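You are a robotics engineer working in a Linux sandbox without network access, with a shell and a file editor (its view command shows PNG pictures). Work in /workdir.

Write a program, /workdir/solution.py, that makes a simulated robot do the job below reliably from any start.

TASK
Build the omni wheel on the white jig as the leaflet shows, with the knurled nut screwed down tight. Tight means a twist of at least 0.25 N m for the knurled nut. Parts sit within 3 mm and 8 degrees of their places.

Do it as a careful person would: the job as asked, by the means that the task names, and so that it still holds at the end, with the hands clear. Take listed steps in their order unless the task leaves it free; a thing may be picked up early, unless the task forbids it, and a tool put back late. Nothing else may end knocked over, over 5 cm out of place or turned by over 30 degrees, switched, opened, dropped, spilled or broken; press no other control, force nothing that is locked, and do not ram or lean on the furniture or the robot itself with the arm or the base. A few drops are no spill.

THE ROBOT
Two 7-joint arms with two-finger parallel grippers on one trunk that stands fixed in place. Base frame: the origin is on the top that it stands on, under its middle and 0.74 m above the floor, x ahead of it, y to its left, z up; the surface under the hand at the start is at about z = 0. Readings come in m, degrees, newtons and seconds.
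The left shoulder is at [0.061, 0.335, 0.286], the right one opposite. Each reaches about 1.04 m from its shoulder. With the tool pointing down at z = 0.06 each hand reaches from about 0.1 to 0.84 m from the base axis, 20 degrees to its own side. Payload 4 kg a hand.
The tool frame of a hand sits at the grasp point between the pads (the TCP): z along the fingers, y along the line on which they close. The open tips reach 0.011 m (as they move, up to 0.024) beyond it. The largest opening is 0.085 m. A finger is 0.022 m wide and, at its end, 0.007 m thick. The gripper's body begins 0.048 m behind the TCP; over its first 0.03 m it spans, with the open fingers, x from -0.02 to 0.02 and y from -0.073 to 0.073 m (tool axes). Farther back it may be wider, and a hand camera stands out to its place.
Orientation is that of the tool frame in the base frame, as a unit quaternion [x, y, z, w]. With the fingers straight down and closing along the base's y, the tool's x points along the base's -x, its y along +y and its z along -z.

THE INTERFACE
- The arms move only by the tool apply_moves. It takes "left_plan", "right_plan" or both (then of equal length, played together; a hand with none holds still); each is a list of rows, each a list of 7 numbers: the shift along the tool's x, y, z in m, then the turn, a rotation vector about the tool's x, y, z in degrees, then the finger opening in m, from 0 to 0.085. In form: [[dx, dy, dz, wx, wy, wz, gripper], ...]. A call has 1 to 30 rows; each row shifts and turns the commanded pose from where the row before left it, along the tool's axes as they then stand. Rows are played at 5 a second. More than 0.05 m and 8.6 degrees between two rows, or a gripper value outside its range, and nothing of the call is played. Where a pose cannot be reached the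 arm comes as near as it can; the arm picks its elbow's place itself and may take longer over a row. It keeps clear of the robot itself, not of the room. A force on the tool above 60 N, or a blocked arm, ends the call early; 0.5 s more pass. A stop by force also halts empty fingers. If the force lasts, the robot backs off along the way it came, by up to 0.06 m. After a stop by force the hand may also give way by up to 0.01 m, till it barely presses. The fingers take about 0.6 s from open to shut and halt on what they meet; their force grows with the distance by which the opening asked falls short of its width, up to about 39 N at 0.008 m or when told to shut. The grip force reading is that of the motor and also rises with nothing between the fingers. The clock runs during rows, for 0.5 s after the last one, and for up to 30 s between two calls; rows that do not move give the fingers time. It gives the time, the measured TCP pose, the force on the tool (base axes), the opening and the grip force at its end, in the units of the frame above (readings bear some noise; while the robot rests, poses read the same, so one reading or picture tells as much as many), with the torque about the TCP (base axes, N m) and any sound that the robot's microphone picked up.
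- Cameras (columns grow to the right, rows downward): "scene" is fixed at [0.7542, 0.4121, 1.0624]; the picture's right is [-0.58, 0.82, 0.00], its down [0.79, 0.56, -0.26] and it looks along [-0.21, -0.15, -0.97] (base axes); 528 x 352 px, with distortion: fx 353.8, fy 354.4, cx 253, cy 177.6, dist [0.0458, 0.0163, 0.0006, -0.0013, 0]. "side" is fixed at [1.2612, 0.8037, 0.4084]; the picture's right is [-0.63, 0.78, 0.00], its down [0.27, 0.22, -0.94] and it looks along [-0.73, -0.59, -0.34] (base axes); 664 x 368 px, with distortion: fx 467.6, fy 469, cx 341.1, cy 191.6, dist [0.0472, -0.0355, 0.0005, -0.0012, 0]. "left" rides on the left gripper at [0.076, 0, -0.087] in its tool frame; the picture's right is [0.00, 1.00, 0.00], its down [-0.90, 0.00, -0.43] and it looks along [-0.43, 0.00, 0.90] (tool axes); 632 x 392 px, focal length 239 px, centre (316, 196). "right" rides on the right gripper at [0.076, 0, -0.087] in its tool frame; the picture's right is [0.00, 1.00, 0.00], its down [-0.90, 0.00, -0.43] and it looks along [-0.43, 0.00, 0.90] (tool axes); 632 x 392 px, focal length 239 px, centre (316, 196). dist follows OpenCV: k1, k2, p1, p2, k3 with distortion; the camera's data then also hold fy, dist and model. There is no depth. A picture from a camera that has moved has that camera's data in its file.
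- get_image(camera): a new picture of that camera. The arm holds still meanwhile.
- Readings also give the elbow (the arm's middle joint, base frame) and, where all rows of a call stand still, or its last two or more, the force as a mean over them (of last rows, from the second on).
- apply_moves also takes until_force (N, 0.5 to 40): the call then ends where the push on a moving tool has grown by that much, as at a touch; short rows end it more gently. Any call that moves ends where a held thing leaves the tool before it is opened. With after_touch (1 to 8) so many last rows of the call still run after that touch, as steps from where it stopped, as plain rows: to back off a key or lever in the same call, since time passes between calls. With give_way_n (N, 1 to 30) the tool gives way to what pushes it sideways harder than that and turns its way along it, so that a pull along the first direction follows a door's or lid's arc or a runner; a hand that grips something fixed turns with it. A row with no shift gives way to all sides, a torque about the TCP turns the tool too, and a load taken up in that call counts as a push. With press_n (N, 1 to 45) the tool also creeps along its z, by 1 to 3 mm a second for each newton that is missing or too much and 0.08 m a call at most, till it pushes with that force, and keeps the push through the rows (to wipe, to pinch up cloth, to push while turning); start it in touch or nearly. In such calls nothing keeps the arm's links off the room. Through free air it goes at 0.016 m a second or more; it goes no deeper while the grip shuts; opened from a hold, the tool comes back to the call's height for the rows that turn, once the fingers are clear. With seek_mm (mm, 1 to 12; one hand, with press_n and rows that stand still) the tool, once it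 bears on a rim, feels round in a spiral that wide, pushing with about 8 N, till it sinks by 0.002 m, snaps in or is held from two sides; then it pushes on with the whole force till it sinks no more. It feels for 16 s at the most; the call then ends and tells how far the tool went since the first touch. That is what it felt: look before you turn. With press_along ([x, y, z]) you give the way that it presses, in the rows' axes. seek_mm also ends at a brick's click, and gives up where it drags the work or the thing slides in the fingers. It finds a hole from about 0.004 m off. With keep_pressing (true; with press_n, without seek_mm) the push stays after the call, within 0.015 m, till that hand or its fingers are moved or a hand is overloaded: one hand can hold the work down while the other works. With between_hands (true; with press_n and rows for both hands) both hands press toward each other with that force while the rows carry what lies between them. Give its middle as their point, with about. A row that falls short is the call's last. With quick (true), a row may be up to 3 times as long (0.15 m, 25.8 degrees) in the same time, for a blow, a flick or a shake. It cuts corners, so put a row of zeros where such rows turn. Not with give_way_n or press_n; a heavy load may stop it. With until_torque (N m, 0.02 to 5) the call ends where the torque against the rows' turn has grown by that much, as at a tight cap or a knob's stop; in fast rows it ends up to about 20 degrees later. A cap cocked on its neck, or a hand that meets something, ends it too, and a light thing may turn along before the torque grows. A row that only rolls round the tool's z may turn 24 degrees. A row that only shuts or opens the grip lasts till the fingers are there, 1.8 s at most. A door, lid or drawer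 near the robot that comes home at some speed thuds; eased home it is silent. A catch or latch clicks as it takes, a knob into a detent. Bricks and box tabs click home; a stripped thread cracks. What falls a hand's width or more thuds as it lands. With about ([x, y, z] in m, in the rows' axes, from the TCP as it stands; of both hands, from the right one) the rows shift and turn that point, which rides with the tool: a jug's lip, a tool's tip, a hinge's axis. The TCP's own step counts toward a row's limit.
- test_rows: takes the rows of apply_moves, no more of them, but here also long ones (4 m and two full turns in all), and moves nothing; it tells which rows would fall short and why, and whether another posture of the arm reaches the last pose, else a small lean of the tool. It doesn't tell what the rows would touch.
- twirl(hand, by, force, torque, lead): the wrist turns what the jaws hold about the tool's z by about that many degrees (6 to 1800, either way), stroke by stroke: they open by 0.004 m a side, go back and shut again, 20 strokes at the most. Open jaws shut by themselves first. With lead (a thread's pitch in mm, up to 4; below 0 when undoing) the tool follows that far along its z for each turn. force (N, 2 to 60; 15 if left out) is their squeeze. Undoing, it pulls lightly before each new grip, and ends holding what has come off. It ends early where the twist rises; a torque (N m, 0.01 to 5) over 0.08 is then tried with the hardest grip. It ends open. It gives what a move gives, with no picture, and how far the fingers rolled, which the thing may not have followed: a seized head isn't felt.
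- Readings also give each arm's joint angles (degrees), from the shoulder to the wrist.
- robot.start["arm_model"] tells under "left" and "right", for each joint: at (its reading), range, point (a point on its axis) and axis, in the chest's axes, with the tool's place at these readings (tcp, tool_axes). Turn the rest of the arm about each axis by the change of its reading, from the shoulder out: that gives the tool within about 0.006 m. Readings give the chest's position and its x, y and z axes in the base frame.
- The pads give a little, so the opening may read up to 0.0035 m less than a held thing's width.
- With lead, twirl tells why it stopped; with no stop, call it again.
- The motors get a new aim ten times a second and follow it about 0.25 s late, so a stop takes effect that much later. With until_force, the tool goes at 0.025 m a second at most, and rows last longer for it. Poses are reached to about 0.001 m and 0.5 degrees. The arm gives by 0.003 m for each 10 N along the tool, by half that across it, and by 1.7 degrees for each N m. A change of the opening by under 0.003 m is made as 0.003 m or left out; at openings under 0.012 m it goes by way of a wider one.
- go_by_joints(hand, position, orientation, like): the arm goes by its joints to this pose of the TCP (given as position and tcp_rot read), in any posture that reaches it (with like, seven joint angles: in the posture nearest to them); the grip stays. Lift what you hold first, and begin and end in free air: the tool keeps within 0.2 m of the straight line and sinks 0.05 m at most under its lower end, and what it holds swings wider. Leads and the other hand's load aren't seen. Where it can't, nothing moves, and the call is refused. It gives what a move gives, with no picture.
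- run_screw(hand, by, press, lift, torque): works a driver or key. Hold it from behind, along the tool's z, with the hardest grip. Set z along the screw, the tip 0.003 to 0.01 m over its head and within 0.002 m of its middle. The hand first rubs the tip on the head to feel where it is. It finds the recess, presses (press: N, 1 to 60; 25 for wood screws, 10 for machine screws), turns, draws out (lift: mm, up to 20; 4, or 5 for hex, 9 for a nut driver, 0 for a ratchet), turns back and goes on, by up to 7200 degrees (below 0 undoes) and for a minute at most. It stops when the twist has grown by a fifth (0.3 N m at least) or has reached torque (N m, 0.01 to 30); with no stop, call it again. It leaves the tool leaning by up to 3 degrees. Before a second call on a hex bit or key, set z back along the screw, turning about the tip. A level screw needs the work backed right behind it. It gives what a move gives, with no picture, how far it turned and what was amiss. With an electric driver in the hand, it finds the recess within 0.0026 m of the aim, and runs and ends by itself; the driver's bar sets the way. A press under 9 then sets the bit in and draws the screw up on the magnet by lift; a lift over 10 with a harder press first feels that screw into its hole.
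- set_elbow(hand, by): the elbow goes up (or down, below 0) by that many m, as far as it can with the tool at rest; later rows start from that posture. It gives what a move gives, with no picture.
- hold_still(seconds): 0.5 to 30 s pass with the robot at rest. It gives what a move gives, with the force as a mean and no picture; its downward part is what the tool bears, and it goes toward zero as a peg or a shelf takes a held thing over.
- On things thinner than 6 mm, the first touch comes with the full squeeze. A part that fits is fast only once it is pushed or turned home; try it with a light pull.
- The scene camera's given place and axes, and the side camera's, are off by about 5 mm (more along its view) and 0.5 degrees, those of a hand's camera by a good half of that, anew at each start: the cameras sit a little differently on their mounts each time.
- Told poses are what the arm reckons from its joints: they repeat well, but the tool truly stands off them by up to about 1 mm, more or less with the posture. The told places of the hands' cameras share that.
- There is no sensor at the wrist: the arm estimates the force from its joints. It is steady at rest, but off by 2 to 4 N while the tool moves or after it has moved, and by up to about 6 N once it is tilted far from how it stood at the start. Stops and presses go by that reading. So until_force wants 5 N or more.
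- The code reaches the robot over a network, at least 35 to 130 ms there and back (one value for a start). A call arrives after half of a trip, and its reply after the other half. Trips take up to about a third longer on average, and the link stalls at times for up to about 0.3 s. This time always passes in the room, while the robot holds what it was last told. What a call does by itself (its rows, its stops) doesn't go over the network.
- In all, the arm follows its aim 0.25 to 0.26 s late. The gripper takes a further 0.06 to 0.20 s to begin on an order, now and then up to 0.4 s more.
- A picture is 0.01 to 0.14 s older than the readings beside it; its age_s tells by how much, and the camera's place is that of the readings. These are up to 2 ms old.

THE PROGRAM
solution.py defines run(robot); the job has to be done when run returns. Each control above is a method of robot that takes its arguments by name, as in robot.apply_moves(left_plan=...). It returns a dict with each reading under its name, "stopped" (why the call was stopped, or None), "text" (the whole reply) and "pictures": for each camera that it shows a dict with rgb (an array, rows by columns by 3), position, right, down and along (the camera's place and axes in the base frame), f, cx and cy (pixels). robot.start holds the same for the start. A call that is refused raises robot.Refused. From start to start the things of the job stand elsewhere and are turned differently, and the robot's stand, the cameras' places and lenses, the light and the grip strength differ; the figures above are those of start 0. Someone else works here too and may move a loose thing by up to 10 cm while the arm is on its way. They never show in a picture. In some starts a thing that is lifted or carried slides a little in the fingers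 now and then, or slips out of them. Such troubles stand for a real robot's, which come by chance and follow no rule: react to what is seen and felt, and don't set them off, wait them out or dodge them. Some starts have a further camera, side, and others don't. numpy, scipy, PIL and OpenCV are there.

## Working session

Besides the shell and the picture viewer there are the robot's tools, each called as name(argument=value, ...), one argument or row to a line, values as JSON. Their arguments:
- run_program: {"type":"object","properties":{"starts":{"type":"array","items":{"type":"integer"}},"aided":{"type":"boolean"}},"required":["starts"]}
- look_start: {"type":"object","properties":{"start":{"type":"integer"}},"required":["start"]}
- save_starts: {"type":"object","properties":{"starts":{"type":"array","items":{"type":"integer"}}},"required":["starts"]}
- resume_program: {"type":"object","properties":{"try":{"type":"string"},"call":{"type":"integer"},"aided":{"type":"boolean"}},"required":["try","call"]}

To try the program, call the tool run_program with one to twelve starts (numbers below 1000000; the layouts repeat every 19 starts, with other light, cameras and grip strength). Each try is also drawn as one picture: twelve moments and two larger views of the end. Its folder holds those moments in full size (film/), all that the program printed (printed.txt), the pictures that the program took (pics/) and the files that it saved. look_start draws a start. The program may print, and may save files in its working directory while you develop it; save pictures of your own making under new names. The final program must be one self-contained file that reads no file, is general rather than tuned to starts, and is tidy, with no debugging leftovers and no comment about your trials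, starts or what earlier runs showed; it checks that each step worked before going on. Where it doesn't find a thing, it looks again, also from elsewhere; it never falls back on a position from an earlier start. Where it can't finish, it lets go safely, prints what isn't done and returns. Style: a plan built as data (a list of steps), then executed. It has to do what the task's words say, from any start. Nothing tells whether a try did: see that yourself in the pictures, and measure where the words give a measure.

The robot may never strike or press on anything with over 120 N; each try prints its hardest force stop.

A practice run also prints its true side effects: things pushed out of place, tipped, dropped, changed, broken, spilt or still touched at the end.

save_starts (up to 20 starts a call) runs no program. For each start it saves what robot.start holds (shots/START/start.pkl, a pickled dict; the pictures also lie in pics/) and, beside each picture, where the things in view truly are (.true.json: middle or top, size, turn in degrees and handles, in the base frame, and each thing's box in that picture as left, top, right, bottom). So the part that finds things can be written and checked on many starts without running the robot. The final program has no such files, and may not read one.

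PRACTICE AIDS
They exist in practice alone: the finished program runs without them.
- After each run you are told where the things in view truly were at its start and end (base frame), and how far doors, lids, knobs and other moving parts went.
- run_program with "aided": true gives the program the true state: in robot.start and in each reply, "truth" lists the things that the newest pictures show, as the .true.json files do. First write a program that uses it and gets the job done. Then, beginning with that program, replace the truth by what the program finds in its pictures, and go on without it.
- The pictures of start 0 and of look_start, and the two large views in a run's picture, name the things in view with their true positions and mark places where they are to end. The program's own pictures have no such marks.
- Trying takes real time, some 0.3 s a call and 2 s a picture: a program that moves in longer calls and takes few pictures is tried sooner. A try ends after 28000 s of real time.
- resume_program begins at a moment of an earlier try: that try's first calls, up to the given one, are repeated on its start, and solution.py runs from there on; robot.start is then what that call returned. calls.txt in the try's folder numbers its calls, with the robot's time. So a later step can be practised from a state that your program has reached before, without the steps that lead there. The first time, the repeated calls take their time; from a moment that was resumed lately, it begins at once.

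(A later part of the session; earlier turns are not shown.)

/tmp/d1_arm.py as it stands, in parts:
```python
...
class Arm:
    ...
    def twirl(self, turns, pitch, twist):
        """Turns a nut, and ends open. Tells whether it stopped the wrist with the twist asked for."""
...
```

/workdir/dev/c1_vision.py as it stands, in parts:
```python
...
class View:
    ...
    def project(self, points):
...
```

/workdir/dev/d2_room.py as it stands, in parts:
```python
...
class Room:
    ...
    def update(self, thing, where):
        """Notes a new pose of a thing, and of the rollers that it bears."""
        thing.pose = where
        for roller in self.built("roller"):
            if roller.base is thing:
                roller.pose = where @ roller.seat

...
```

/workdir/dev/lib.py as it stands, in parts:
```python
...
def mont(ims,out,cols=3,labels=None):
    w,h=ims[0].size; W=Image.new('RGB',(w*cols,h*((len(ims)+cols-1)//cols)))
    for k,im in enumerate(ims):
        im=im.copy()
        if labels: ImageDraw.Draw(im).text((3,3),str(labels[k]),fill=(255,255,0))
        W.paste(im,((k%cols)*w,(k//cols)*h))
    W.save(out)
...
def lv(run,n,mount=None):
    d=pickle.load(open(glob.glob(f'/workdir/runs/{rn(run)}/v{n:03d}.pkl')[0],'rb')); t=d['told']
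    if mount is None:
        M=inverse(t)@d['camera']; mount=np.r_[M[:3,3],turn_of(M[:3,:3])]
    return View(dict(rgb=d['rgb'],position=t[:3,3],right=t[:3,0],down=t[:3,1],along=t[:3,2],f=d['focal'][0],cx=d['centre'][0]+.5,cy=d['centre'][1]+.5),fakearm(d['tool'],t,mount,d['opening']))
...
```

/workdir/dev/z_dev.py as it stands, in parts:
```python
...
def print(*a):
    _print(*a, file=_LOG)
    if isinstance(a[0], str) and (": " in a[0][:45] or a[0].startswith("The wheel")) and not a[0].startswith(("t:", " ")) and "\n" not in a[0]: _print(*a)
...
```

```bash
cd /workdir; ls runs/052_start104 | grep -v "^v\|fallen"; ls runs/052_start104/film; grep -n twirl runs/052_start104/calls.txt; cat runs/052_start104/printed.txt | tail -5; cat > /tmp/v.py <<'E'
import sys; sys.path.insert(0,'dev')
from lib import *
ims=[]
for n in (161,162,163,164,165,166):
    v=lv('052_start104',n); p=v.project(np.array([0.505,0.2,0.06])); s=480/300; M=np.array([[s,0,240-s*p[0]],[0,s,240-s*p[1]]])
    ims.append(Image.fromarray(cv2.warpAffine(v.rgb,M,(480,480)).clip(0,255).astype(np.uint8)))
mont(ims,'/tmp/m.png',3)
E
python3 /tmp/v.py; grep -h "shut on nothing" runs/*/log.txt | wc -l; grep -l "shut on nothing" runs/*/log.txt; grep -h "twirl" runs/0[3-5]*/log.txt | sed 's/.*\[\(None\|.[^0-9]*\).*/\1/' | cut -c1-80 | sort | uniq -c
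```

```text
calls.txt
film
film.png
log.txt
pics
printed.txt
solution.py
00_0s.png
01_65s.png
02_106s.png
03_174s.png
04_256s.png
05_394s.png
06_553s.png
07_806s.png
08_904s.png
09_1061s.png
10_1224s.png
11_1530s.png
729:729 1250.7 s twirl
738:738 1320.6 s twirl
746:746 1387.4 s twirl
754:754 1456.2 s twirl
nut screwed down tight: the nut isn't where it was
nut screwed down tight: the nut isn't where it was
nut screwed down tight: the nut isn't where it was
nut screwed down tight: the nut isn't where it was
Not done: nut screwed down tight.
1
runs/052_start104/log.txt
    121 -
    127 0.
     79 1.
     13 2.
      2 3.
```

View /tmp/m.png

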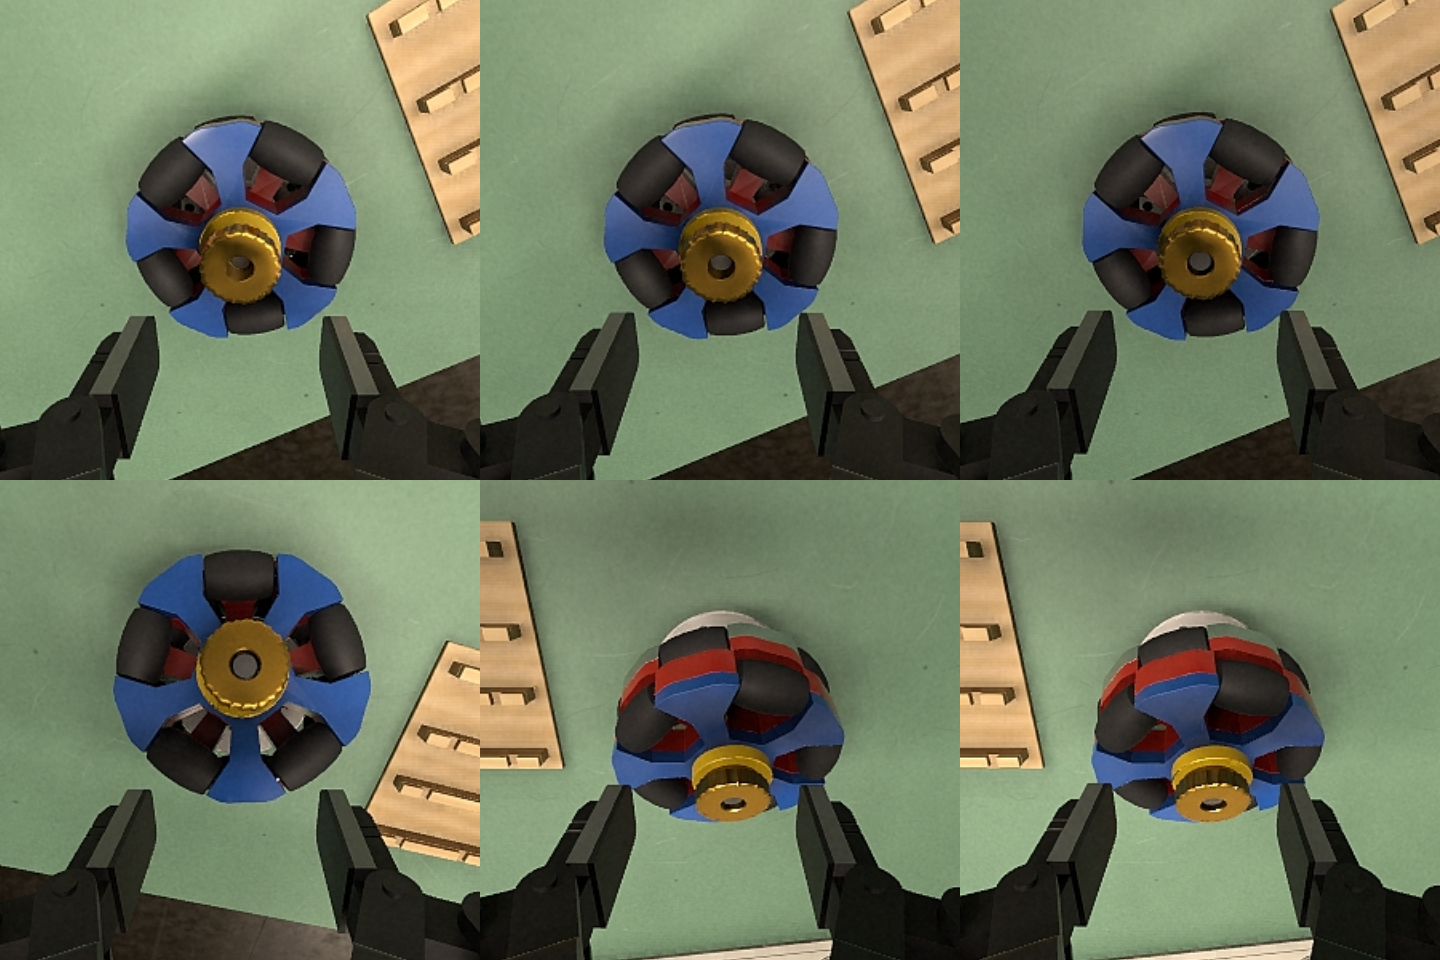

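```bash
cd /workdir; for f in runs/0[3-5]*/log.txt; do g=$(grep "gripped nut" $f | tail -1 | sed 's/.* g \([0-9.]*\) .*/\1/'); if grep -q twirl $f; then echo "$(echo $f | cut -d/ -f2 | sed 's/start//') g$g: $(grep twirl $f | tail -n +4 | python3 -c "
import sys,re
o=[]
for l in sys.stdin:
    m=re.match(r'\s*twirl (\d+) (\S+)? ?(\[.*\])',l)
    if not m: o.append('?'); continue
    r=eval(m[3]); s=r[0] or '-'
    s='T' if 'torque asked' in s else s[:22]
    o.append(f'{m[1]}/{m[2]}:{s},{r[2]:.0f},{r[3]}')
print(' | '.join(o))")"; fi; done | cut -c1-260
```

```text
030_400 g30.7: 720/0.45:T,226,4 | 513/0.45:T,11,2 | 360/0.45:T,11,2
030_401 g32.6: 360/0.45:T,252,4 | 360/0.45:T,23,2 | 360/0.45:T,8,2
030_402 g34.1: 720/0.45:T,251,4 | 720/0.45:T,20,2 | 720/0.45:T,23,2
030_403 g34.7: 720/0.45:T,226,4 | 570/0.45:T,27,2 | 413/0.45:T,23,2
030_404 g32.0: 720/0.45:T,226,4 | 522/0.45:T,23,2 | 360/0.45:T,8,2
030_405 g31.3: 720/0.45:T,252,4 | 639/0.45:T,11,2 | 360/0.45:T,11,2
030_406 g29.7: 720/0.45:T,226,4 | 720/0.45:T,3,2 | 708/0.45:T,8,2
030_407 g31.9: 720/0.45:T,226,4 | 720/0.45:T,3,2 | 360/0.45:T,29,2
030_408 g24.3: 720/0.45:T,260,5 | 546/0.45:T,192,4 | 516/0.45:-,516,5 | 371/0.45:-,371,4 | 372/0.45:T,333,6 | 387/0.45:T,82,3 | 370/0.45:T,218,4
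030_409 g24.5: 360/0.45:T,252,4 | 360/0.45:T,2,2 | 360/0.45:T,30,2
030_410 g40.7: 360/0.45:T,226,4 | 360/0.45:T,2,2 | 360/0.45:T,2,2
030_412 g27.4: 360/0.45:-,360,4 | 360/0.45:-,360,4 | 360/0.45:-,360,4 | 360/0.45:-,360,4 | 360/0.45:-,360,4 | 360/0.45:-,360,4 | 360/0.45:-,360,4 | 360/0.3:-,360,4 | 360/0.3:-,360,4 | 360/0.3:-,360,4 | 360/0.3:-,360,4 | 360/0.45:-,360,3 | 360/0.45:-,360,4 | 36
033_412 g26.4: 652/0.45:T,236,4 | 360/0.45:T,27,2 | 360/0.45:T,27,2
034_500 g43.8: 720/0.45:T,226,4 | 360/0.45:T,11,2 | 360/0.45:T,19,2
034_501 g41.2: 720/0.45:T,215,4 | 360/0.45:T,2,2 | 360/0.45:T,2,2
034_505 g37.4: 698/0.45:T,226,4 | 360/0.45:T,2,2 | 360/0.45:T,8,2
034_507 g24.3: 655/0.45:T,264,5 | 360/0.45:T,99,4 | 360/0.45:T,174,5
038_601 g32.0: 720/0.45:T,216,4 | 360/0.45:T,23,2 | 360/0.45:T,23,2
038_602 g25.7: 650/0.45:T,241,4 | 360/0.45:T,11,2 | 360/0.45:T,11,2
038_603 g27.0: 720/0.45:T,232,4 | 360/0.45:T,30,2 | 360/0.45:T,2,2
038_604 g30.5: 720/0.45:T,232,4 | 360/0.45:T,30,2 | 360/0.45:T,30,2
038_605 g31.0: 720/0.45:T,253,4 | 360/0.45:T,48,2 | 360/0.45:T,48,2
038_606 g42.4: 720/0.45:T,226,4 | 360/0.45:T,8,2 | 360/0.45:T,8,2
038_607 g24.4: 720/0.45:T,252,4 | 360/0.45:T,39,2 | 360/0.45:T,39,2
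038_608 g36.6: 720/0.45:T,226,4 | 360/0.45:T,12,2 | 360/0.45:T,11,2
038_610 g29.0: 720/0.45:T,251,4 | 360/0.45:T,11,2 | 360/0.45:T,49,2
038_611 g27.5: 720/0.45:T,242,4 | 360/0.45:T,49,2 | 360/0.45:T,49,2
038_612 g43.9: 720/0.45:T,226,4 | 360/0.45:T,2,2 | 360/0.45:T,2,2
038_615 g38.4: 457/0.45:T,225,4 | 360/0.45:T,2,2 | 360/0.45:T,8,2
046_704 g39.6: 720/0.45:T,226,4 | 360/0.45:T,2,2 | 360/0.45:T,2,2
046_714 g20.0: 720/0.45:T,303,5 | 360/0.45:it turns too hard, or ,320,5 | 360/0.45:T,150,4 | 360/0.45:T,134,4 | 360/0.45:-,360,4 | 360/0.45:-,360,4 | 360/0.45:-,360,4 | 360/0.3:T,2,2 | 360/0.3:T,11,2 | 360/0.3:T,3,2
051_100 g27.9: 607/0.45:T,230,5 | 360/0.45:T,11,2 | 360/0.45:T,11,2
051_11 g26.5: 599/0.45:T,236,5 | 360/0.45:T,27,2 | 360/0.45:T,55,2
051_13 g36.9: 632/0.45:T,236,4 | 360/0.45:T,8,2 | 360/0.45:T,11,2
051_6 g24.7: 720/0.45:T,226,5 | 360/0.45:T,30,2 | 360/0.45:T,59,2
052_104 g21.9: 720/0.45:the grip shut on nothi,409,6
052_109 g24.1: 649/0.45:T,230,5 | 360/0.45:T,39,2 | 360/0.45:T,11,2
052_13 g36.5: 720/0.45:T,226,4 | 360/0.45:T,2,2 | 360/0.45:T,11,2
052_3 g33.8: 720/0.45:T,231,4 | 360/0.45:T,11,2 | 360/0.45:T,50,2
```

```bash
cd /workdir; sed -n 750,755p runs/052_start104/calls.txt; cat > solution.py <<'E'
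import numpy as np
TW=[0.45]
def truth(robot):
    t=robot.get_image(camera="scene").get("truth",[])+robot.get_image(camera="left").get("truth",[])
    return {x["name"][:7]:(x["centre"],x["yaw"],x["tilt"]) for x in t if x["name"] in("knurled nut","hub plate")}
def run(robot):
    print(truth(robot))
    for tw in TW:
        r=robot.twirl(hand="left",by=720,force=15,torque=tw,lead=1.75)
        print(tw,[r[k] for k in("stopped","t","fingers rolled","strokes","left_position","left_force","left_wrist_torque","left_grip_width")])
        print(truth(robot))
E
```

```text
750 1391.4 s get_image
751 1392.8 s apply_moves
752 1393.9 s apply_moves
753 1394.9 s apply_moves
754 1456.2 s twirl
755 1457.6 s apply_moves
```

resume_program(
  try="052_start104",
  call=753,
  aided=true,
)

```text
start 104: the program ran to its end; ended at 1435 s after 5 calls; force stops 0; side effects: none; picture: runs/053_start104/film.png
truly, at the start (base frame, m): hub plate middle [0.552, 0.298, 0.031], turned 125.0 degrees; middle plate middle [0.554, 0.104, 0.013], turned 144.0 degrees; cover plate middle [0.881, 0.071, 0.004], turned -172.0 degrees; thrust washer middle [0.715, 0.081, 0.004], turned -119.0 degrees; wheel roller middle [0.365, 0.259, 0.018], turned 180.0 degrees; wheel roller middle [0.312, 0.259, 0.018], turned 180.0 degrees; wheel roller middle [0.261, 0.259, 0.018], turned 180.0 degrees; wheel roller middle [0.208, 0.259, 0.018], turned 180.0 degrees; wheel roller middle [0.156, 0.259, 0.018], turned 180.0 degrees; wheel roller middle [0.365, 0.175, 0.018], turned 180.0 degrees; wheel roller middle [0.312, 0.175, 0.018], turned 180.0 degrees; wheel roller middle [0.261, 0.175, 0.018], turned 180.0 degrees; wheel roller middle [0.208, 0.175, 0.018], turned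 180.0 degrees; wheel roller middle [0.156, 0.175, 0.018], turned 180.0 degrees; knurled nut middle [0.975, 0.208, 0.007], turned 95.0 degrees; leaflet middle [0.525, -0.152, 0.133], turned -171.0 degrees
truly, at the end (base frame, m): hub plate middle [0.506, 0.2, 0.051], turned 109.0 degrees; middle plate middle [0.505, 0.202, 0.044], turned -179.0 degrees; cover plate middle [0.503, 0.202, 0.06], turned -179.0 degrees; thrust washer middle [0.506, 0.202, 0.068], turned -109.0 degrees; wheel roller middle [0.488, 0.25, 0.028], turned -70.0 degrees; wheel roller middle [0.491, 0.154, 0.028], turned -107.0 degrees; wheel roller middle [0.52, 0.25, 0.053], turned -107.0 degrees; wheel roller middle [0.465, 0.171, 0.053], turned 37.0 degrees; wheel roller middle [0.555, 0.203, 0.053], turned -179.0 degrees; wheel roller middle [0.545, 0.232, 0.028], turned -143.0 degrees; wheel roller middle [0.455, 0.201, 0.028], turned -178.0 degrees; wheel roller middle [0.546, 0.174, 0.028], turned 145.0 degrees; wheel roller middle [0.464, 0.231, 0.053], turned -34.0 degrees; wheel roller middle [0.522, 0.155, 0.053], turned -71.0 degrees; knurled nut middle [0.505, 0.202, 0.079], turned -113.0 degrees; leaflet middle [0.525, -0.152, 0.133], turned -171.0 degrees
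{'hub pla': ([0.506, 0.2, 0.051], 105.0, 0), 'knurled': ([0.505, 0.202, 0.08], 116.0, 0)}
0.45 ['the twist at the wrist rose to the torque asked for', 1434.4, 260.0, 5, [0.5054, 0.2019, 0.1006], [0.1, 1.4, 0.5], [-0.13, 0.12, 0.02], 0.0572]
{'hub pla': ([0.506, 0.2, 0.051], 109.0, 0), 'knurled': ([0.505, 0.202, 0.079], -113.0, 0)}
```

```bash
cd /workdir; cat > solution.py <<'E'
import numpy as np
TW=[0.31]*3
def truth(robot):
    t={x["name"][:3]:x for x in robot.get_image(camera="left").get("truth",[])}
    if "hub" not in t or "knu" not in t: t.update({x["name"][:3]:x for x in robot.get_image(camera="scene").get("truth",[])})
    return (t["knu"]["yaw"]-t["hub"]["yaw"])%360, t["hub"]["yaw"], t["hub"]["tilt"]
def run(robot):
    for tw in TW:
        r=robot.twirl(hand="left",by=720,force=15,torque=tw,lead=1.75)
        print(tw,[r[k] for k in("stopped","fingers rolled","strokes","left_wrist_torque")],truth(robot))
    r=robot.apply_moves(left_plan=[[0,0,0,0,0,0,0.0]]*5); z0=r["left_wrist_torque"][2]; out=[]
    for k in range(14):
        r=robot.apply_moves(left_plan=[[0,0,0,0,0,0.5,0.0]]*2+[[0,0,0,0,0,0,0.0]]*3)
        out.append((round(r["left_wrist_torque"][2]-z0,2),int(truth(robot)[0])))
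    print(z0,out)
    robot.apply_moves(left_plan=[[0,0,0,0,0,0,0.055]]*3)
E
```

```text
(no output)
```

resume_program(
  try="052_start104",
  call=753,
  aided=true,
)

```text
start 104: the program ran to its end; ended at 1475 s after 36 calls; force stops 0; side effects: none; picture: runs/054_start104/film.png
truly, at the start (base frame, m): hub plate middle [0.552, 0.298, 0.031], turned 125.0 degrees; middle plate middle [0.554, 0.104, 0.013], turned 144.0 degrees; cover plate middle [0.881, 0.071, 0.004], turned -172.0 degrees; thrust washer middle [0.715, 0.081, 0.004], turned -119.0 degrees; wheel roller middle [0.365, 0.259, 0.018], turned 180.0 degrees; wheel roller middle [0.312, 0.259, 0.018], turned 180.0 degrees; wheel roller middle [0.261, 0.259, 0.018], turned 180.0 degrees; wheel roller middle [0.208, 0.259, 0.018], turned 180.0 degrees; wheel roller middle [0.156, 0.259, 0.018], turned 180.0 degrees; wheel roller middle [0.365, 0.175, 0.018], turned 180.0 degrees; wheel roller middle [0.312, 0.175, 0.018], turned 180.0 degrees; wheel roller middle [0.261, 0.175, 0.018], turned 180.0 degrees; wheel roller middle [0.208, 0.175, 0.018], turned 180.0 degrees; wheel roller middle [0.156, 0.175, 0.018], turned 180.0 degrees; knurled nut middle [0.975, 0.208, 0.007], turned 95.0 degrees; leaflet middle [0.525, -0.152, 0.133], turned -171.0 degrees
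truly, at the end (base frame, m): hub plate middle [0.506, 0.2, 0.051], turned 106.0 degrees; middle plate middle [0.505, 0.202, 0.044], turned 177.0 degrees; cover plate middle [0.503, 0.202, 0.06], turned 177.0 degrees; thrust washer middle [0.506, 0.202, 0.068], turned -114.0 degrees; wheel roller middle [0.492, 0.25, 0.028], turned -74.0 degrees; wheel roller middle [0.488, 0.155, 0.028], turned -111.0 degrees; wheel roller middle [0.523, 0.249, 0.053], turned -111.0 degrees; wheel roller middle [0.463, 0.174, 0.053], turned 33.0 degrees; wheel roller middle [0.556, 0.2, 0.053], turned 178.0 degrees; wheel roller middle [0.547, 0.23, 0.028], turned -147.0 degrees; wheel roller middle [0.455, 0.204, 0.028], turned 178.0 degrees; wheel roller middle [0.544, 0.171, 0.028], turned 142.0 degrees; wheel roller middle [0.466, 0.234, 0.053], turned -38.0 degrees; wheel roller middle [0.519, 0.154, 0.053], turned -75.0 degrees; knurled nut middle [0.505, 0.202, 0.079], turned -120.0 degrees; leaflet middle [0.525, -0.152, 0.133], turned -171.0 degrees
0.31 ['the twist at the wrist rose to the torque asked for', 226.0, 4, [0.14, 0.19, 0.27]] (139.0, 106.0, 0)
0.31 ['the twist at the wrist rose to the torque asked for', 2.0, 2, [-0.05, 0.31, 0.25]] (138.0, 108.0, 0)
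0.31 ['the twist at the wrist rose to the torque asked for', 11.0, 2, [0.07, 0.11, 0.22]] (139.0, 105.0, 0)
0.23 [(0.13, 139), (0.29, 138), (0.35, 138), (0.26, 137), (0.27, 137), (0.07, 136), (0.09, 136), (0.26, 136), (0.3, 136), (0.21, 135), (0.2, 135), (0.23, 135), (0.2, 135), (-0.02, 135)]
```

```bash
cd /workdir; cat > solution.py <<'E'
import numpy as np
def truth(robot):
    t={x["name"][:3]:x for x in robot.get_image(camera="left").get("truth",[])}
    if "hub" not in t or "knu" not in t: t.update({x["name"][:3]:x for x in robot.get_image(camera="scene").get("truth",[])})
    return (t["knu"]["yaw"]-t["hub"]["yaw"])%360, t["hub"]["yaw"], t["hub"]["tilt"]
def run(robot):
    r=robot.twirl(hand="left",by=180,force=15,torque=0.3,lead=1.75); print(r["stopped"],truth(robot))
    r=robot.apply_moves(left_plan=[[0,0,0,0,0,0,0.0]]*5); out=[(r["left_wrist_torque"][2],int(truth(robot)[0]))]
    for k in range(36):
        r=robot.apply_moves(left_plan=[[0,0,0,0,0,1.0,0.0]]*2+[[0,0,0,0,0,0,0.0]]*3)
        out.append((r["left_wrist_torque"][2],int(truth(robot)[0])))
    print(out)
    robot.apply_moves(left_plan=[[0,0,0,0,0,0,0.055]]*3)
E
```

```text
(no output)
```

resume_program(
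  try="052_start104",
  call=753,
  aided=true,
)

```text
start 104: the program ran to its end; ended at 1477 s after 77 calls; force stops 0; side effects: none; picture: runs/055_start104/film.png
truly, at the start (base frame, m): hub plate middle [0.552, 0.298, 0.031], turned 125.0 degrees; middle plate middle [0.554, 0.104, 0.013], turned 144.0 degrees; cover plate middle [0.881, 0.071, 0.004], turned -172.0 degrees; thrust washer middle [0.715, 0.081, 0.004], turned -119.0 degrees; wheel roller middle [0.365, 0.259, 0.018], turned 180.0 degrees; wheel roller middle [0.312, 0.259, 0.018], turned 180.0 degrees; wheel roller middle [0.261, 0.259, 0.018], turned 180.0 degrees; wheel roller middle [0.208, 0.259, 0.018], turned 180.0 degrees; wheel roller middle [0.156, 0.259, 0.018], turned 180.0 degrees; wheel roller middle [0.365, 0.175, 0.018], turned 180.0 degrees; wheel roller middle [0.312, 0.175, 0.018], turned 180.0 degrees; wheel roller middle [0.261, 0.175, 0.018], turned 180.0 degrees; wheel roller middle [0.208, 0.175, 0.018], turned 180.0 degrees; wheel roller middle [0.156, 0.175, 0.018], turned 180.0 degrees; knurled nut middle [0.975, 0.208, 0.007], turned 95.0 degrees; leaflet middle [0.525, -0.152, 0.133], turned -171.0 degrees
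truly, at the end (base frame, m): hub plate middle [0.506, 0.2, 0.051], turned 106.0 degrees; middle plate middle [0.505, 0.202, 0.044], turned 178.0 degrees; cover plate middle [0.503, 0.202, 0.06], turned 177.0 degrees; thrust washer middle [0.506, 0.202, 0.068], turned -114.0 degrees; wheel roller middle [0.491, 0.25, 0.028], turned -74.0 degrees; wheel roller middle [0.488, 0.155, 0.028], turned -111.0 degrees; wheel roller middle [0.523, 0.249, 0.053], turned -110.0 degrees; wheel roller middle [0.463, 0.174, 0.053], turned 33.0 degrees; wheel roller middle [0.556, 0.2, 0.053], turned 178.0 degrees; wheel roller middle [0.547, 0.23, 0.028], turned -147.0 degrees; wheel roller middle [0.455, 0.204, 0.028], turned 178.0 degrees; wheel roller middle [0.544, 0.171, 0.028], turned 142.0 degrees; wheel roller middle [0.466, 0.234, 0.053], turned -38.0 degrees; wheel roller middle [0.519, 0.154, 0.053], turned -75.0 degrees; knurled nut middle [0.505, 0.202, 0.079], turned -115.0 degrees; leaflet middle [0.525, -0.152, 0.133], turned -171.0 degrees
None (191.0, 105.0, 0)
[(0.05, 191), (0.07, 189), (0.06, 187), (0.12, 185), (0.26, 183), (0.17, 181), (0.34, 179), (0.17, 177), (0.23, 175), (0.12, 173), (0.13, 171), (0.12, 169), (0.21, 167), (0.03, 165), (0.08, 163), (0.15, 161), (0.27, 159), (0.16, 157), (0.25, 155), (0.31, 153), (0.32, 151), (0.34, 149), (0.42, 147), (0.42, 145), (0.39, 145), (0.57, 144), (0.08, 144), (0.23, 144), (0.22, 144), (0.19, 144), (0.05, 144), (0.13, 144), (0.23, 144), (0.43, 143), (0.28, 142), (0.05, 141), (0.18, 139)]
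```

```bash
cd /workdir; cat > solution.py <<'E'
import numpy as np
TW=0.31
def truth(robot):
    t={x["name"][:3]:x for x in robot.get_image(camera="left").get("truth",[])}
    if "hub" not in t or "knu" not in t: t.update({x["name"][:3]:x for x in robot.get_image(camera="scene").get("truth",[])})
    return int((t["knu"]["yaw"]-t["hub"]["yaw"])%360), t["hub"]["tilt"]
def run(robot):
    rng=np.random.default_rng(0)
    for c in range(10):
        o=[]
        for k in range(3):
            r=robot.twirl(hand="left",by=360,force=15,torque=TW,lead=1.75)
            o.append(((r["stopped"] or "-")[-9:],int(r["fingers rolled"]),truth(robot)))
        r=robot.twirl(hand="left",by=-float(rng.uniform(90,220)),force=39,torque=2,lead=-1.75)
        print(o,(r["stopped"] or "-")[:20],truth(robot),r["left_position"][2],r["left_grip_width"])
        robot.apply_moves(left_plan=[[0,0,0,0,0,0,0.054]]*3)
        z=robot.hold_still(seconds=0.5)["left_position"][2]
        robot.apply_moves(left_plan=[[0,0,z-0.1012,0,0,0,0.054]]+[[0,0,0,0,0,0,0.054]]*2)
E
grep -A3 "v163 measure" runs/052_start104/log.txt | head -3 >/dev/null
```

```text
(no output)
```

resume_program(
  try="052_start104",
  call=753,
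  aided=true,
)

```text
start 104: the program ran to its end; ended at 1981 s after 110 calls; force stops 0; side effects: none; picture: runs/056_start104/film.png
truly, at the start (base frame, m): hub plate middle [0.552, 0.298, 0.031], turned 125.0 degrees; middle plate middle [0.554, 0.104, 0.013], turned 144.0 degrees; cover plate middle [0.881, 0.071, 0.004], turned -172.0 degrees; thrust washer middle [0.715, 0.081, 0.004], turned -119.0 degrees; wheel roller middle [0.365, 0.259, 0.018], turned 180.0 degrees; wheel roller middle [0.312, 0.259, 0.018], turned 180.0 degrees; wheel roller middle [0.261, 0.259, 0.018], turned 180.0 degrees; wheel roller middle [0.208, 0.259, 0.018], turned 180.0 degrees; wheel roller middle [0.156, 0.259, 0.018], turned 180.0 degrees; wheel roller middle [0.365, 0.175, 0.018], turned 180.0 degrees; wheel roller middle [0.312, 0.175, 0.018], turned 180.0 degrees; wheel roller middle [0.261, 0.175, 0.018], turned 180.0 degrees; wheel roller middle [0.208, 0.175, 0.018], turned 180.0 degrees; wheel roller middle [0.156, 0.175, 0.018], turned 180.0 degrees; knurled nut middle [0.975, 0.208, 0.007], turned 95.0 degrees; leaflet middle [0.525, -0.152, 0.133], turned -171.0 degrees
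truly, at the end (base frame, m): hub plate middle [0.506, 0.2, 0.051], turned 110.0 degrees; middle plate middle [0.505, 0.202, 0.044], turned -178.0 degrees; cover plate middle [0.503, 0.202, 0.06], turned -178.0 degrees; thrust washer middle [0.506, 0.202, 0.068], turned -108.0 degrees; wheel roller middle [0.488, 0.249, 0.028], turned -70.0 degrees; wheel roller middle [0.491, 0.153, 0.028], turned -106.0 degrees; wheel roller middle [0.519, 0.25, 0.053], turned -106.0 degrees; wheel roller middle [0.466, 0.171, 0.053], turned 38.0 degrees; wheel roller middle [0.555, 0.204, 0.053], turned -178.0 degrees; wheel roller middle [0.545, 0.233, 0.028], turned -142.0 degrees; wheel roller middle [0.455, 0.2, 0.028], turned -178.0 degrees; wheel roller middle [0.547, 0.174, 0.028], turned 146.0 degrees; wheel roller middle [0.463, 0.23, 0.053], turned -34.0 degrees; wheel roller middle [0.523, 0.155, 0.053], turned -69.0 degrees; knurled nut middle [0.505, 0.202, 0.08], turned 93.0 degrees; leaflet middle [0.525, -0.152, 0.133], turned -171.0 degrees
[('asked for', 226, (139, 0)), ('asked for', 2, (138, 0)), ('asked for', 11, (137, 0))] - (304, 0) 0.1017 0.0553
[('asked for', 150, (137, 0)), ('asked for', 8, (137, 0)), ('asked for', 11, (137, 0))] - (255, 0) 0.1013 0.0564
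[('asked for', 116, (137, 0)), ('asked for', 23, (137, 0)), ('asked for', 8, (137, 0))] - (157, 0) 0.1013 0.0576
[('asked for', 21, (139, 0)), ('asked for', 2, (139, 0)), ('asked for', 11, (138, 0))] - (223, 0) 0.1022 0.0564
[('asked for', 72, (137, 0)), ('asked for', 8, (138, 0)), ('asked for', 11, (137, 0))] - (324, 0) 0.1014 0.0557
[('asked for', 173, (137, 0)), ('asked for', 2, (136, 0)), ('asked for', 11, (136, 0))] - (309, 0) 0.1027 0.0553
[('asked for', 172, (137, 0)), ('asked for', 29, (137, 0)), ('asked for', 29, (136, 0))] - (268, 0) 0.1027 0.0564
[('asked for', 123, (138, 0)), ('asked for', 2, (138, 0)), ('asked for', 11, (137, 0))] - (316, 0) 0.1015 0.0553
[('asked for', 166, (137, 0)), ('asked for', 20, (138, 0)), ('asked for', 8, (137, 0))] - (250, 0) 0.1012 0.0568
[('asked for', 119, (138, 0)), ('asked for', 8, (138, 0)), ('asked for', 11, (137, 0))] - (343, 0) 0.1011 0.0553
```

```bash
cd /workdir; for d in runs/0[0-4]*; do if [ -f $d/printed.txt ] && ! grep -q INJECT $d/log.txt 2>/dev/null && ! grep -q "INJECT" $d/solution.py 2>/dev/null; then grep -h "slipped out" $d/printed.txt | sed "s|^|$(basename $d) |" | sed 's/: the part.*//'; fi; done; echo; for d in runs/0[2-4]*; do if [ -f $d/log.txt ] && ! grep -q INJECT $d/log.txt; then grep -h -B4 "SLID" $d/log.txt | grep " wide " | tail -n +1 | awk '{print $3}' | sed "s|^|$(basename $d) |"; fi; done | awk '{print $2}' | sort | uniq -c
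```

```text
012_start6 hub plate on the jig
013_start117 nut started on the stud
030_start412 nut started on the stud
030_start412 nut started on the stud
040_start703 middle plate on the hub
040_start712 hub plate on the jig
040_start714 nut started on the stud
049_start1005 hub plate on the jig
049_start1005 washer on the stud
049_start1011 hub plate on the jig
049_start1029 nut started on the stud

      1 hub
      2 nut
      3 roller
```

```bash
cd /workdir; awk '/STEP roller 4 in the hub/{f=1} f' runs/052_start1011/log.txt | grep -v "  id \|leaflet" | cut -c1-170 | head -22; echo; awk '/STEP roller 5 in the middle/{f=1} f' runs/052_start2/log.txt | grep -v "  id \|leaflet" | cut -c1-170 | head -40; echo;  awk '/STEP roller 5 in the hub/{f=1} f' runs/052_start12/log.txt | grep -v "  id \|leaflet" | cut -c1-170 | head -40; echo;  awk '/STEP roller 4 in the middle/{f=1} f' runs/052_start7/log.txt | grep -v "  id \|leaflet" | cut -c1-170 | head -30
```

```text
STEP roller 4 in the hub plate 340.6
  v44 measure roller [311.8 259.2  17.9] yaw -0.3 d [-0.3 -1.9 -0.1  0.   0.  -2.4] q 0.62 n 141
    down 0.008  err [-0.5  0.2  0.1] F [0.1, -2.0, 0.1] w 0.0292 g 0.1 t 345.7 
    down 0.0  err [-0.4 -0.2  0.1] F [-0.5, -1.5, 0.5] w 0.0292 g 0.0 t 346.7 
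    gripped roller (0, 0) err [-0.  -0.2  0.2] F [0.0, -1.8, 0.4] w 0.0233 g 31.5 t 347.9 [-10  34 -34 140  60  21  13]
INJECT late roller at [0.477 0.161 0.072] off 50
    None [0.4759 0.1562 0.0897] 0.0 357.3
roller 4 in the hub plate: the part slipped out of the fingers
survey [] [('nut', 649, 299, 0, 0), ('roller', 261, 175, 18, -1), ('roller', 261, 260, 18, 1), ('roller', 208, 175, 18, 1), ('washer', 577, 138, 0, 0), ('roller', 208, 26
  TRUTH roller unknown [] loose 7/7
  v48 measure roller [491.9 143.9  15.8] yaw 177.4 d [ 2.4 -3.   3.8  0.   0.  -8. ] q 0.46 n 111
      ODD tilt 0
roller 4 in the hub plate: the roller can't be reached
survey [] [('nut', 649, 299, 0, 0), ('roller', 261, 259, 18, -2), ('roller', 208, 175, 18, 3), ('roller', 261, 175, 18, 2), ('roller', 208, 261, 18, -3), ('washer', 577, 
  TRUTH roller unknown [] loose 7/7
  FALLEN 54 roller mid [546.6 231.3  26.4] yaw -143 tilt 27 q 0.56 close 3 known True
  v55 measure roller [492.2 144.1  15.9] yaw 177.4 d [ 1.6 -2.6  3.9  0.   0.  -8.4] q 0.47 n 111
      ODD tilt 0
roller 4 in the hub plate: the roller can't be reached
survey [] [('nut', 650, 299, 0, 0), ('roller', 261, 261, 18, -2), ('roller', 261, 175, 18, 1), ('washer', 576, 137, 0, 0), ('roller', 208, 175, 18, 2), ('roller', 208, 26
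  TRUTH roller unknown [] loose 7/7
  v59 measure roller [491.4 144.1  15.4] yaw 176.8 d [ 2.5 -3.   3.4  0.   0.  -8.8] q 0.45 n 113

STEP roller 5 in the middle plate 1118.9
  v145 measure roller [155.  258.6  18. ] yaw 1.5 d [-0.1 -0.6 -0.   0.   0.   3.9] q 0.52 n 141
    down 0.008  err [-0.5  0.2  0.2] F [-1.0, -0.4, 3.7] w 0.0291 g 0.1 t 1125.4 
    down 0.0  err [-0.4 -0.1  0. ] F [-0.8, 1.1, 3.6] w 0.0291 g 0.0 t 1126.3 
    gripped roller (27, 0) err [ 0.  -0.2  0. ] F [-0.4, 0.2, 3.0] w 0.0235 g 24.2 t 1127.5 [ 36  38  28 144 -38  36 -63]
INJECT late roller at [0.319 0.235 0.132] off 189
    None [0.3265 0.2354 0.1505] 0.0 1137.6
roller 5 in the middle plate: the part slipped out of the fingers
survey [] [('roller', 201, 263, 18, 73), ('nut', 904, 70, 0, 0), ('cover', 963, 197, 0, 8), ('washer', 756, 37, 0, 0)]
  TRUTH roller unknown [] loose 1/1
  v149 measure roller [201.5 262.9  17.9] yaw 73.5 d [-0.5 -0.3 -0.1  0.   0.   0.9] q 0.66 n 136
    down 0.008  err [ 0.7 -0.1  0.3] F [-1.0, 0.0, 3.7] w 0.0277 g 0.1 t 1164.6 
    down 0.0  err [ 0.8 -0.   0.2] F [-1.9, 0.1, 4.2] w 0.0277 g 0.0 t 1165.6 
    gripped roller (18, 26) err [ 2.4 -0.3  2.8] F [0.6, -0.7, 10.1] w 0.0 g 14.1 t 1167.2 [  6  30 -20 140  15  29 -23]
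roller 5 in the middle plate: the fingers didn't close on the roller
survey [] [('nut', 905, 69, 0, 0), ('roller', 201, 264, 18, 73), ('cover', 963, 196, 0, 8), ('washer', 757, 36, 0, 0)]
  TRUTH roller unknown [] loose 1/1
  FALLEN 152 roller mid [124.7 319.8  25. ] yaw -118 tilt 17 q 0.10 close 0 known False
  v153 measure roller [201.6 263.4  17.9] yaw 72.7 d [-0.2 -0.8 -0.1  0.   0.  -0.5] q 0.69 n 140
    down 0.008  err [ 0.6 -0.8  0.4] F [-1.7, -0.5, 4.5] w 0.0277 g 0.1 t 1197.4 
    down 0.0  err [ 0.4 -0.8  0. ] F [-1.6, 0.4, 2.3] w 0.0277 g 0.0 t 1198.3 
    gripped roller (27, 26) err [ 1.8 -1.   3.6] F [-0.8, -1.0, 15.0] w 0.0 g 13.6 t 1199.7 [ -1  38 -30 133  20  42 -29]
roller 5 in the middle plate: the fingers didn't close on the roller
survey [] [('nut', 904, 70, 0, 0), ('roller', 199, 259, 18, 74), ('cover', 963, 196, 0, 8), ('washer', 757, 36, 0, 0)]
  TRUTH roller unknown [] loose 1/1
  v157 measure roller [200.6 258.3  17.8] yaw 74.9 d [-0.2 -1.5 -0.2  0.   0.   1.4] q 0.69 n 141
    down 0.008  err [ 0.2 -0.4  0.2] F [-0.9, -0.9, 3.0] w 0.0277 g 0.0 t 1227.5 
    down 0.0  err [-0.1 -0.8  0.2] F [-0.5, 0.5, 3.5] w 0.0277 g 0.0 t 1228.5 
    gripped roller (36, 26) err [0.4 0.1 4.4] F [-2.3, 0.8, 17.2] w 0.0 g 13.9 t 1229.8 [ -5  47 -36 125  21  54 -33]
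roller 5 in the middle plate: the fingers didn't close on the roller
survey [] [('roller', 199, 254, 18, 74), ('nut', 904, 70, 0, 0), ('cover', 963, 197, 0, 8), ('washer', 756, 37, 0, 0)]
  TRUTH roller unknown [] loose 1/1
  FALLEN 160 roller mid [122.3 323.3  25.6] yaw 54 tilt 43 q 0.13 close 0 known False
  v161 measure roller [200.4 253.9  17.8] yaw 76.3 d [ 0.2 -1.8 -0.2  0.   0.   2.3] q 0.65 n 138
    down 0.008  err [ 0.1  0.1 -0.1] F [-0.9, 0.6, 3.8] w 0.0288 g 0.1 t 1260.7 
    down 0.0  err [ 0.   0.4 -0. ] F [-1.5, 0.7, 3.7] w 0.0288 g 0.0 t 1261.6 
    gripped roller (45, 26) err [-0.3  0.4  4.8] F [-3.1, -1.0, 16.4] w 0.0 g 13.9 t 1262.8 [ -8  56 -40 118  22  64 -36]
roller 5 in the middle plate: the fingers didn't close on the roller
survey [] [('nut', 904, 69, 0, 0), ('roller', 198, 255, 18, 74), ('cover', 962, 196, 0, 8), ('washer', 756, 36, 0, 0)]
  TRUTH roller unknown [] loose 1/1

STEP roller 5 in the hub plate 354.6
  v48 measure roller [309.6 174.1  17.8] yaw 0.5 d [ 0.9 -0.7 -0.2  0.   0.  -0.9] q 0.63 n 141
    down 0.008  err [ 0.1  0.1 -0.4] F [0.8, 0.0, 1.3] w 0.0291 g 0.1 t 360.9 
    down 0.0  err [-0.2 -0.   0.4] F [-0.3, 0.5, 1.6] w 0.0291 g 0.1 t 361.9 
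    gripped roller (0, 0) err [-0.2 -0.   0.4] F [-0.2, 0.5, 1.7] w 0.0231 g 34.7 t 363.0 [  4  37 -38 134  56  27   1]
INJECT late roller at [0.555 0.173 0.117] off 29
    None [0.5595 0.17   0.1345] 0.0 373.6
roller 5 in the hub plate: the part slipped out of the fingers
survey ['roller'] [('nut', 763, 219, 0, 0), ('roller', 205, 259, 18, 2), ('roller', 257, 261, 18, 0), ('roller', 309, 260, 18, -2), ('roller', 205, 175, 18, 3), ('roller'
survey ['roller'] [('nut', 761, 218, 0, 0), ('roller', 205, 259, 18, 2), ('roller', 257, 261, 18, 0), ('roller', 309, 260, 18, -2), ('roller', 257, 174, 18, -2), ('roller
survey ['roller'] [('nut', 761, 218, 0, 0), ('roller', 205, 259, 18, 2), ('roller', 257, 261, 18, 0), ('roller', 309, 260, 18, -2), ('roller', 257, 174, 18, -2), ('roller
  TRUTH roller unknown [(0.567, 0.169, 0.043, 139.0, 94)] loose 5/6
  FALLEN 59 roller mid [594.7 230.9  24.6] yaw 35 tilt 69 q 0.57 close 3 known True
  v60 measure hub [553.2 200.8  17.4] yaw 35.7 d [-1.  -0.4  0.2 -0.  -0.  -0.2] q 0.75 n 923
  v60 measure roller [593.3 169.6  25.3] yaw -36.2 d [ 0.2 -1.5  0.   0.   0.   0. ] q 0.32 n 116
      rejected
  v61 measure hub [553.3 200.6  17.5] yaw 35.9 d [-0.  -0.2  0.  -0.   0.   0.1] q 0.76 n 802
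  v61 measure roller [595.6 171.8  25.2] yaw -36.3 d [ 0.6  1.6 -0.1 -0.1  0.  -0.1] q 0.33 n 114
      rejected
  v62 measure hub [553.4 200.8  17.1] yaw 35.8 d [ 0.2  0.  -0.3  0.  -0.  -0. ] q 0.73 n 873
  v62 measure roller [594.8 171.5  24.9] yaw -36.3 d [ 0.1  0.8 -0.1  0.   0.  -0.1] q 0.19 n 105
      rejected
  v63 measure hub [553.3 201.   17.6] yaw 35.9 d [0.  0.2 0.5 0.1 0.  0.1] q 0.73 n 885
  v63 measure roller [593.6 170.6  25.3] yaw -35.7 d [-0.1 -0.9 -0.1  0.   0.   0.4] q 0.26 n 111
      rejected
  v64 measure roller [309.2 257.9  17.8] yaw 0.5 d [ 0.  -2.6 -0.2  0.   0.   2.5] q 0.64 n 141
    down 0.008  err [-0.3 -0.7 -0. ] F [0.0, -0.3, -0.2] w 0.0303 g 0.0 t 466.4 
    down 0.0  err [-0.3 -0.7 -0.1] F [-0.3, -1.0, -0.2] w 0.0303 g 0.1 t 467.3 
    gripped roller (0, 0) err [-0.3 -0.7 -0.1] F [-0.3, -0.8, 0.4] w 0.0231 g 34.8 t 468.7 [  3  30 -17 140  39  14  34]
  v65 held roller [593.7 170.7  69.8] yaw -36.3 d [-0.  -0.   0.9  0.   0.5  0.1] q 0.52 n 83
  v65 wide roller [593.9 171.6  68.8] yaw -36.3 d [-0.9  0.   2.   0.  -0.1  0.1] q 0.54 n 83
  v65 measure hub [553.2 201.6  17.8] yaw 35.8 d [ 0.2  0.5  0.3  0.  -0.  -0.1] q 0.70 n 707
roller 5 in the hub plate: the hand didn't get where it was sent
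  v66 held roller [685.  190.8  52. ] yaw -32.9 d [-0.4  0.1  0.4  0.   0.2  0.2] q 0.58 n 83
  v66 wide roller [685.3 191.2  51.4] yaw -32.8 d [-0.9  0.1  1.   0.  -0.3  0.1] q 0.59 n 83
    lower 7  err [ 0.2 -0.  -0.1] F [0.0, 0.1, 1.0] w 0.0231 g 35.0 t 488.7 
    lower 3  err [ 0.4 -0.   0.1] F [-0.3, -0.6, 1.1] w 0.0231 g 35.1 t 489.7 
    lower 0  err [0.4 0.3 0.1] F [-0.3, -1.6, 1.2] w 0.0231 g 34.9 t 490.7 
    let go roller  err [0.3 0.1 0.3] F [-0.7, -1.2, 1.5] w 0.0288 g 0.0 t 491.8 [ -1  66 -37  58  37  66  89]
survey ['roller'] [('nut', 763, 218, 0, 0), ('roller', 686, 190, 12, 150), ('roller', 257, 261, 18, -2), ('roller', 205, 175, 18, 2), ('roller', 257, 175, 18, -2), ('roll

STEP roller 4 in the middle plate 853.8
  v106 measure roller [ 844.2 -174.5   17.9] yaw -179.3 d [ 0.5  0.4 -0.1  0.   0.   2.6] q 0.66 n 139
    down 0.008  err [-0.2  0.4  0.1] F [-2.1, 0.8, 0.9] w 0.0293 g 0.0 t 861.0 
    down 0.0  err [0.  0.4 0. ] F [-1.8, 0.0, 0.8] w 0.0293 g 0.0 t 862.0 
    gripped roller (18, 0) err [0.  0.3 0.2] F [-1.9, 0.2, 1.0] w 0.0237 g 44.4 t 863.2 [  2  77 -47  34  55  63  61]
INJECT late roller at [ 0.502 -0.244  0.116] off 43
    None [ 0.5014 -0.249   0.1352] 0.0 875.6
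roller 4 in the middle plate: the part slipped out of the fingers
survey ['roller'] [('washer', 216, -333, 0, 0), ('nut', 160, -74, 0, 0), ('cover', 8, -161, 0, 4), ('roller', 845, -259, 18, 0)]
survey ['roller'] [('washer', 216, -333, 0, 0), ('nut', 159, -75, 0, 0), ('cover', 8, -161, 0, 4), ('roller', 845, -259, 18, 0)]
survey ['roller'] [('washer', 216, -333, 0, 0), ('nut', 158, -74, 0, 0), ('cover', 8, -161, 0, 4), ('roller', 845, -259, 18, 0)]
  TRUTH roller unknown [(0.505, -0.244, 0.068, -102.0, 90)] loose 1/2
  FALLEN 117 roller mid [ 555.8 -447.9   45.5] yaw -99 tilt 27 q 0.08 close 3 known False
  v118 measure middle [ 494.7 -201.4   30.8] yaw -0.7 d [0. 0. 0. 0. 0. 0.] q 0.00 n 0
      rejected
  v118 measure roller [ 478.6 -249.3   52.7] yaw -108.7 d [0. 0. 0. 0. 0. 0.] q 0.00 n 0
      rejected
  v119 measure middle [ 494.6 -201.5   30.6] yaw -0.8 d [-0.1 -0.2 -0.2 -0.   0.  -0.1] q 0.76 n 1053
  v119 measure roller [ 479.2 -249.6   52.5] yaw -108.7 d [-0.2  0.8 -0.1  0.   0.   0.1] q 0.19 n 112
      rejected
  v120 measure middle [ 495.1 -201.5   30.6] yaw -0.7 d [ 0.5  0.1 -0.  -0.  -0.   0. ] q 0.69 n 963
  v120 measure roller [ 479.  -249.9   52.5] yaw -108.6 d [ 0.4  0.2 -0.   0.   0.   0.1] q 0.32 n 124
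      rejected
  v121 measure middle [ 495.1 -201.7   30.9] yaw -0.8 d [ 0.  -0.2  0.3  0.   0.  -0.1] q 0.71 n 1004
  v121 measure roller [ 477.5 -248.9   52.8] yaw -109.0 d [-0.2 -1.6 -0.1  0.1  0.  -0.2] q 0.20 n 106
      rejected
  v122 measure roller [ 844.4 -258.6   17.8] yaw -0.3 d [-0.6 -0.  -0.2  0.   0.  -0.7] q 0.71 n 141
    down 0.008  err [-0.2 -0.2  0.4] F [-2.0, -0.7, 0.6] w 0.0304 g 0.1 t 961.3 
    down 0.0  err [ 0.1 -0.4 -0.1] F [-1.9, 0.9, 0.0] w 0.0304 g 0.0 t 962.3 
    gripped roller (15, 0) err [ 0.1 -0.3 -0.1] F [-2.2, 1.1, -0.6] w 0.0232 g 44.6 t 963.6 [  1  72 -18  34  22  60  77]
```

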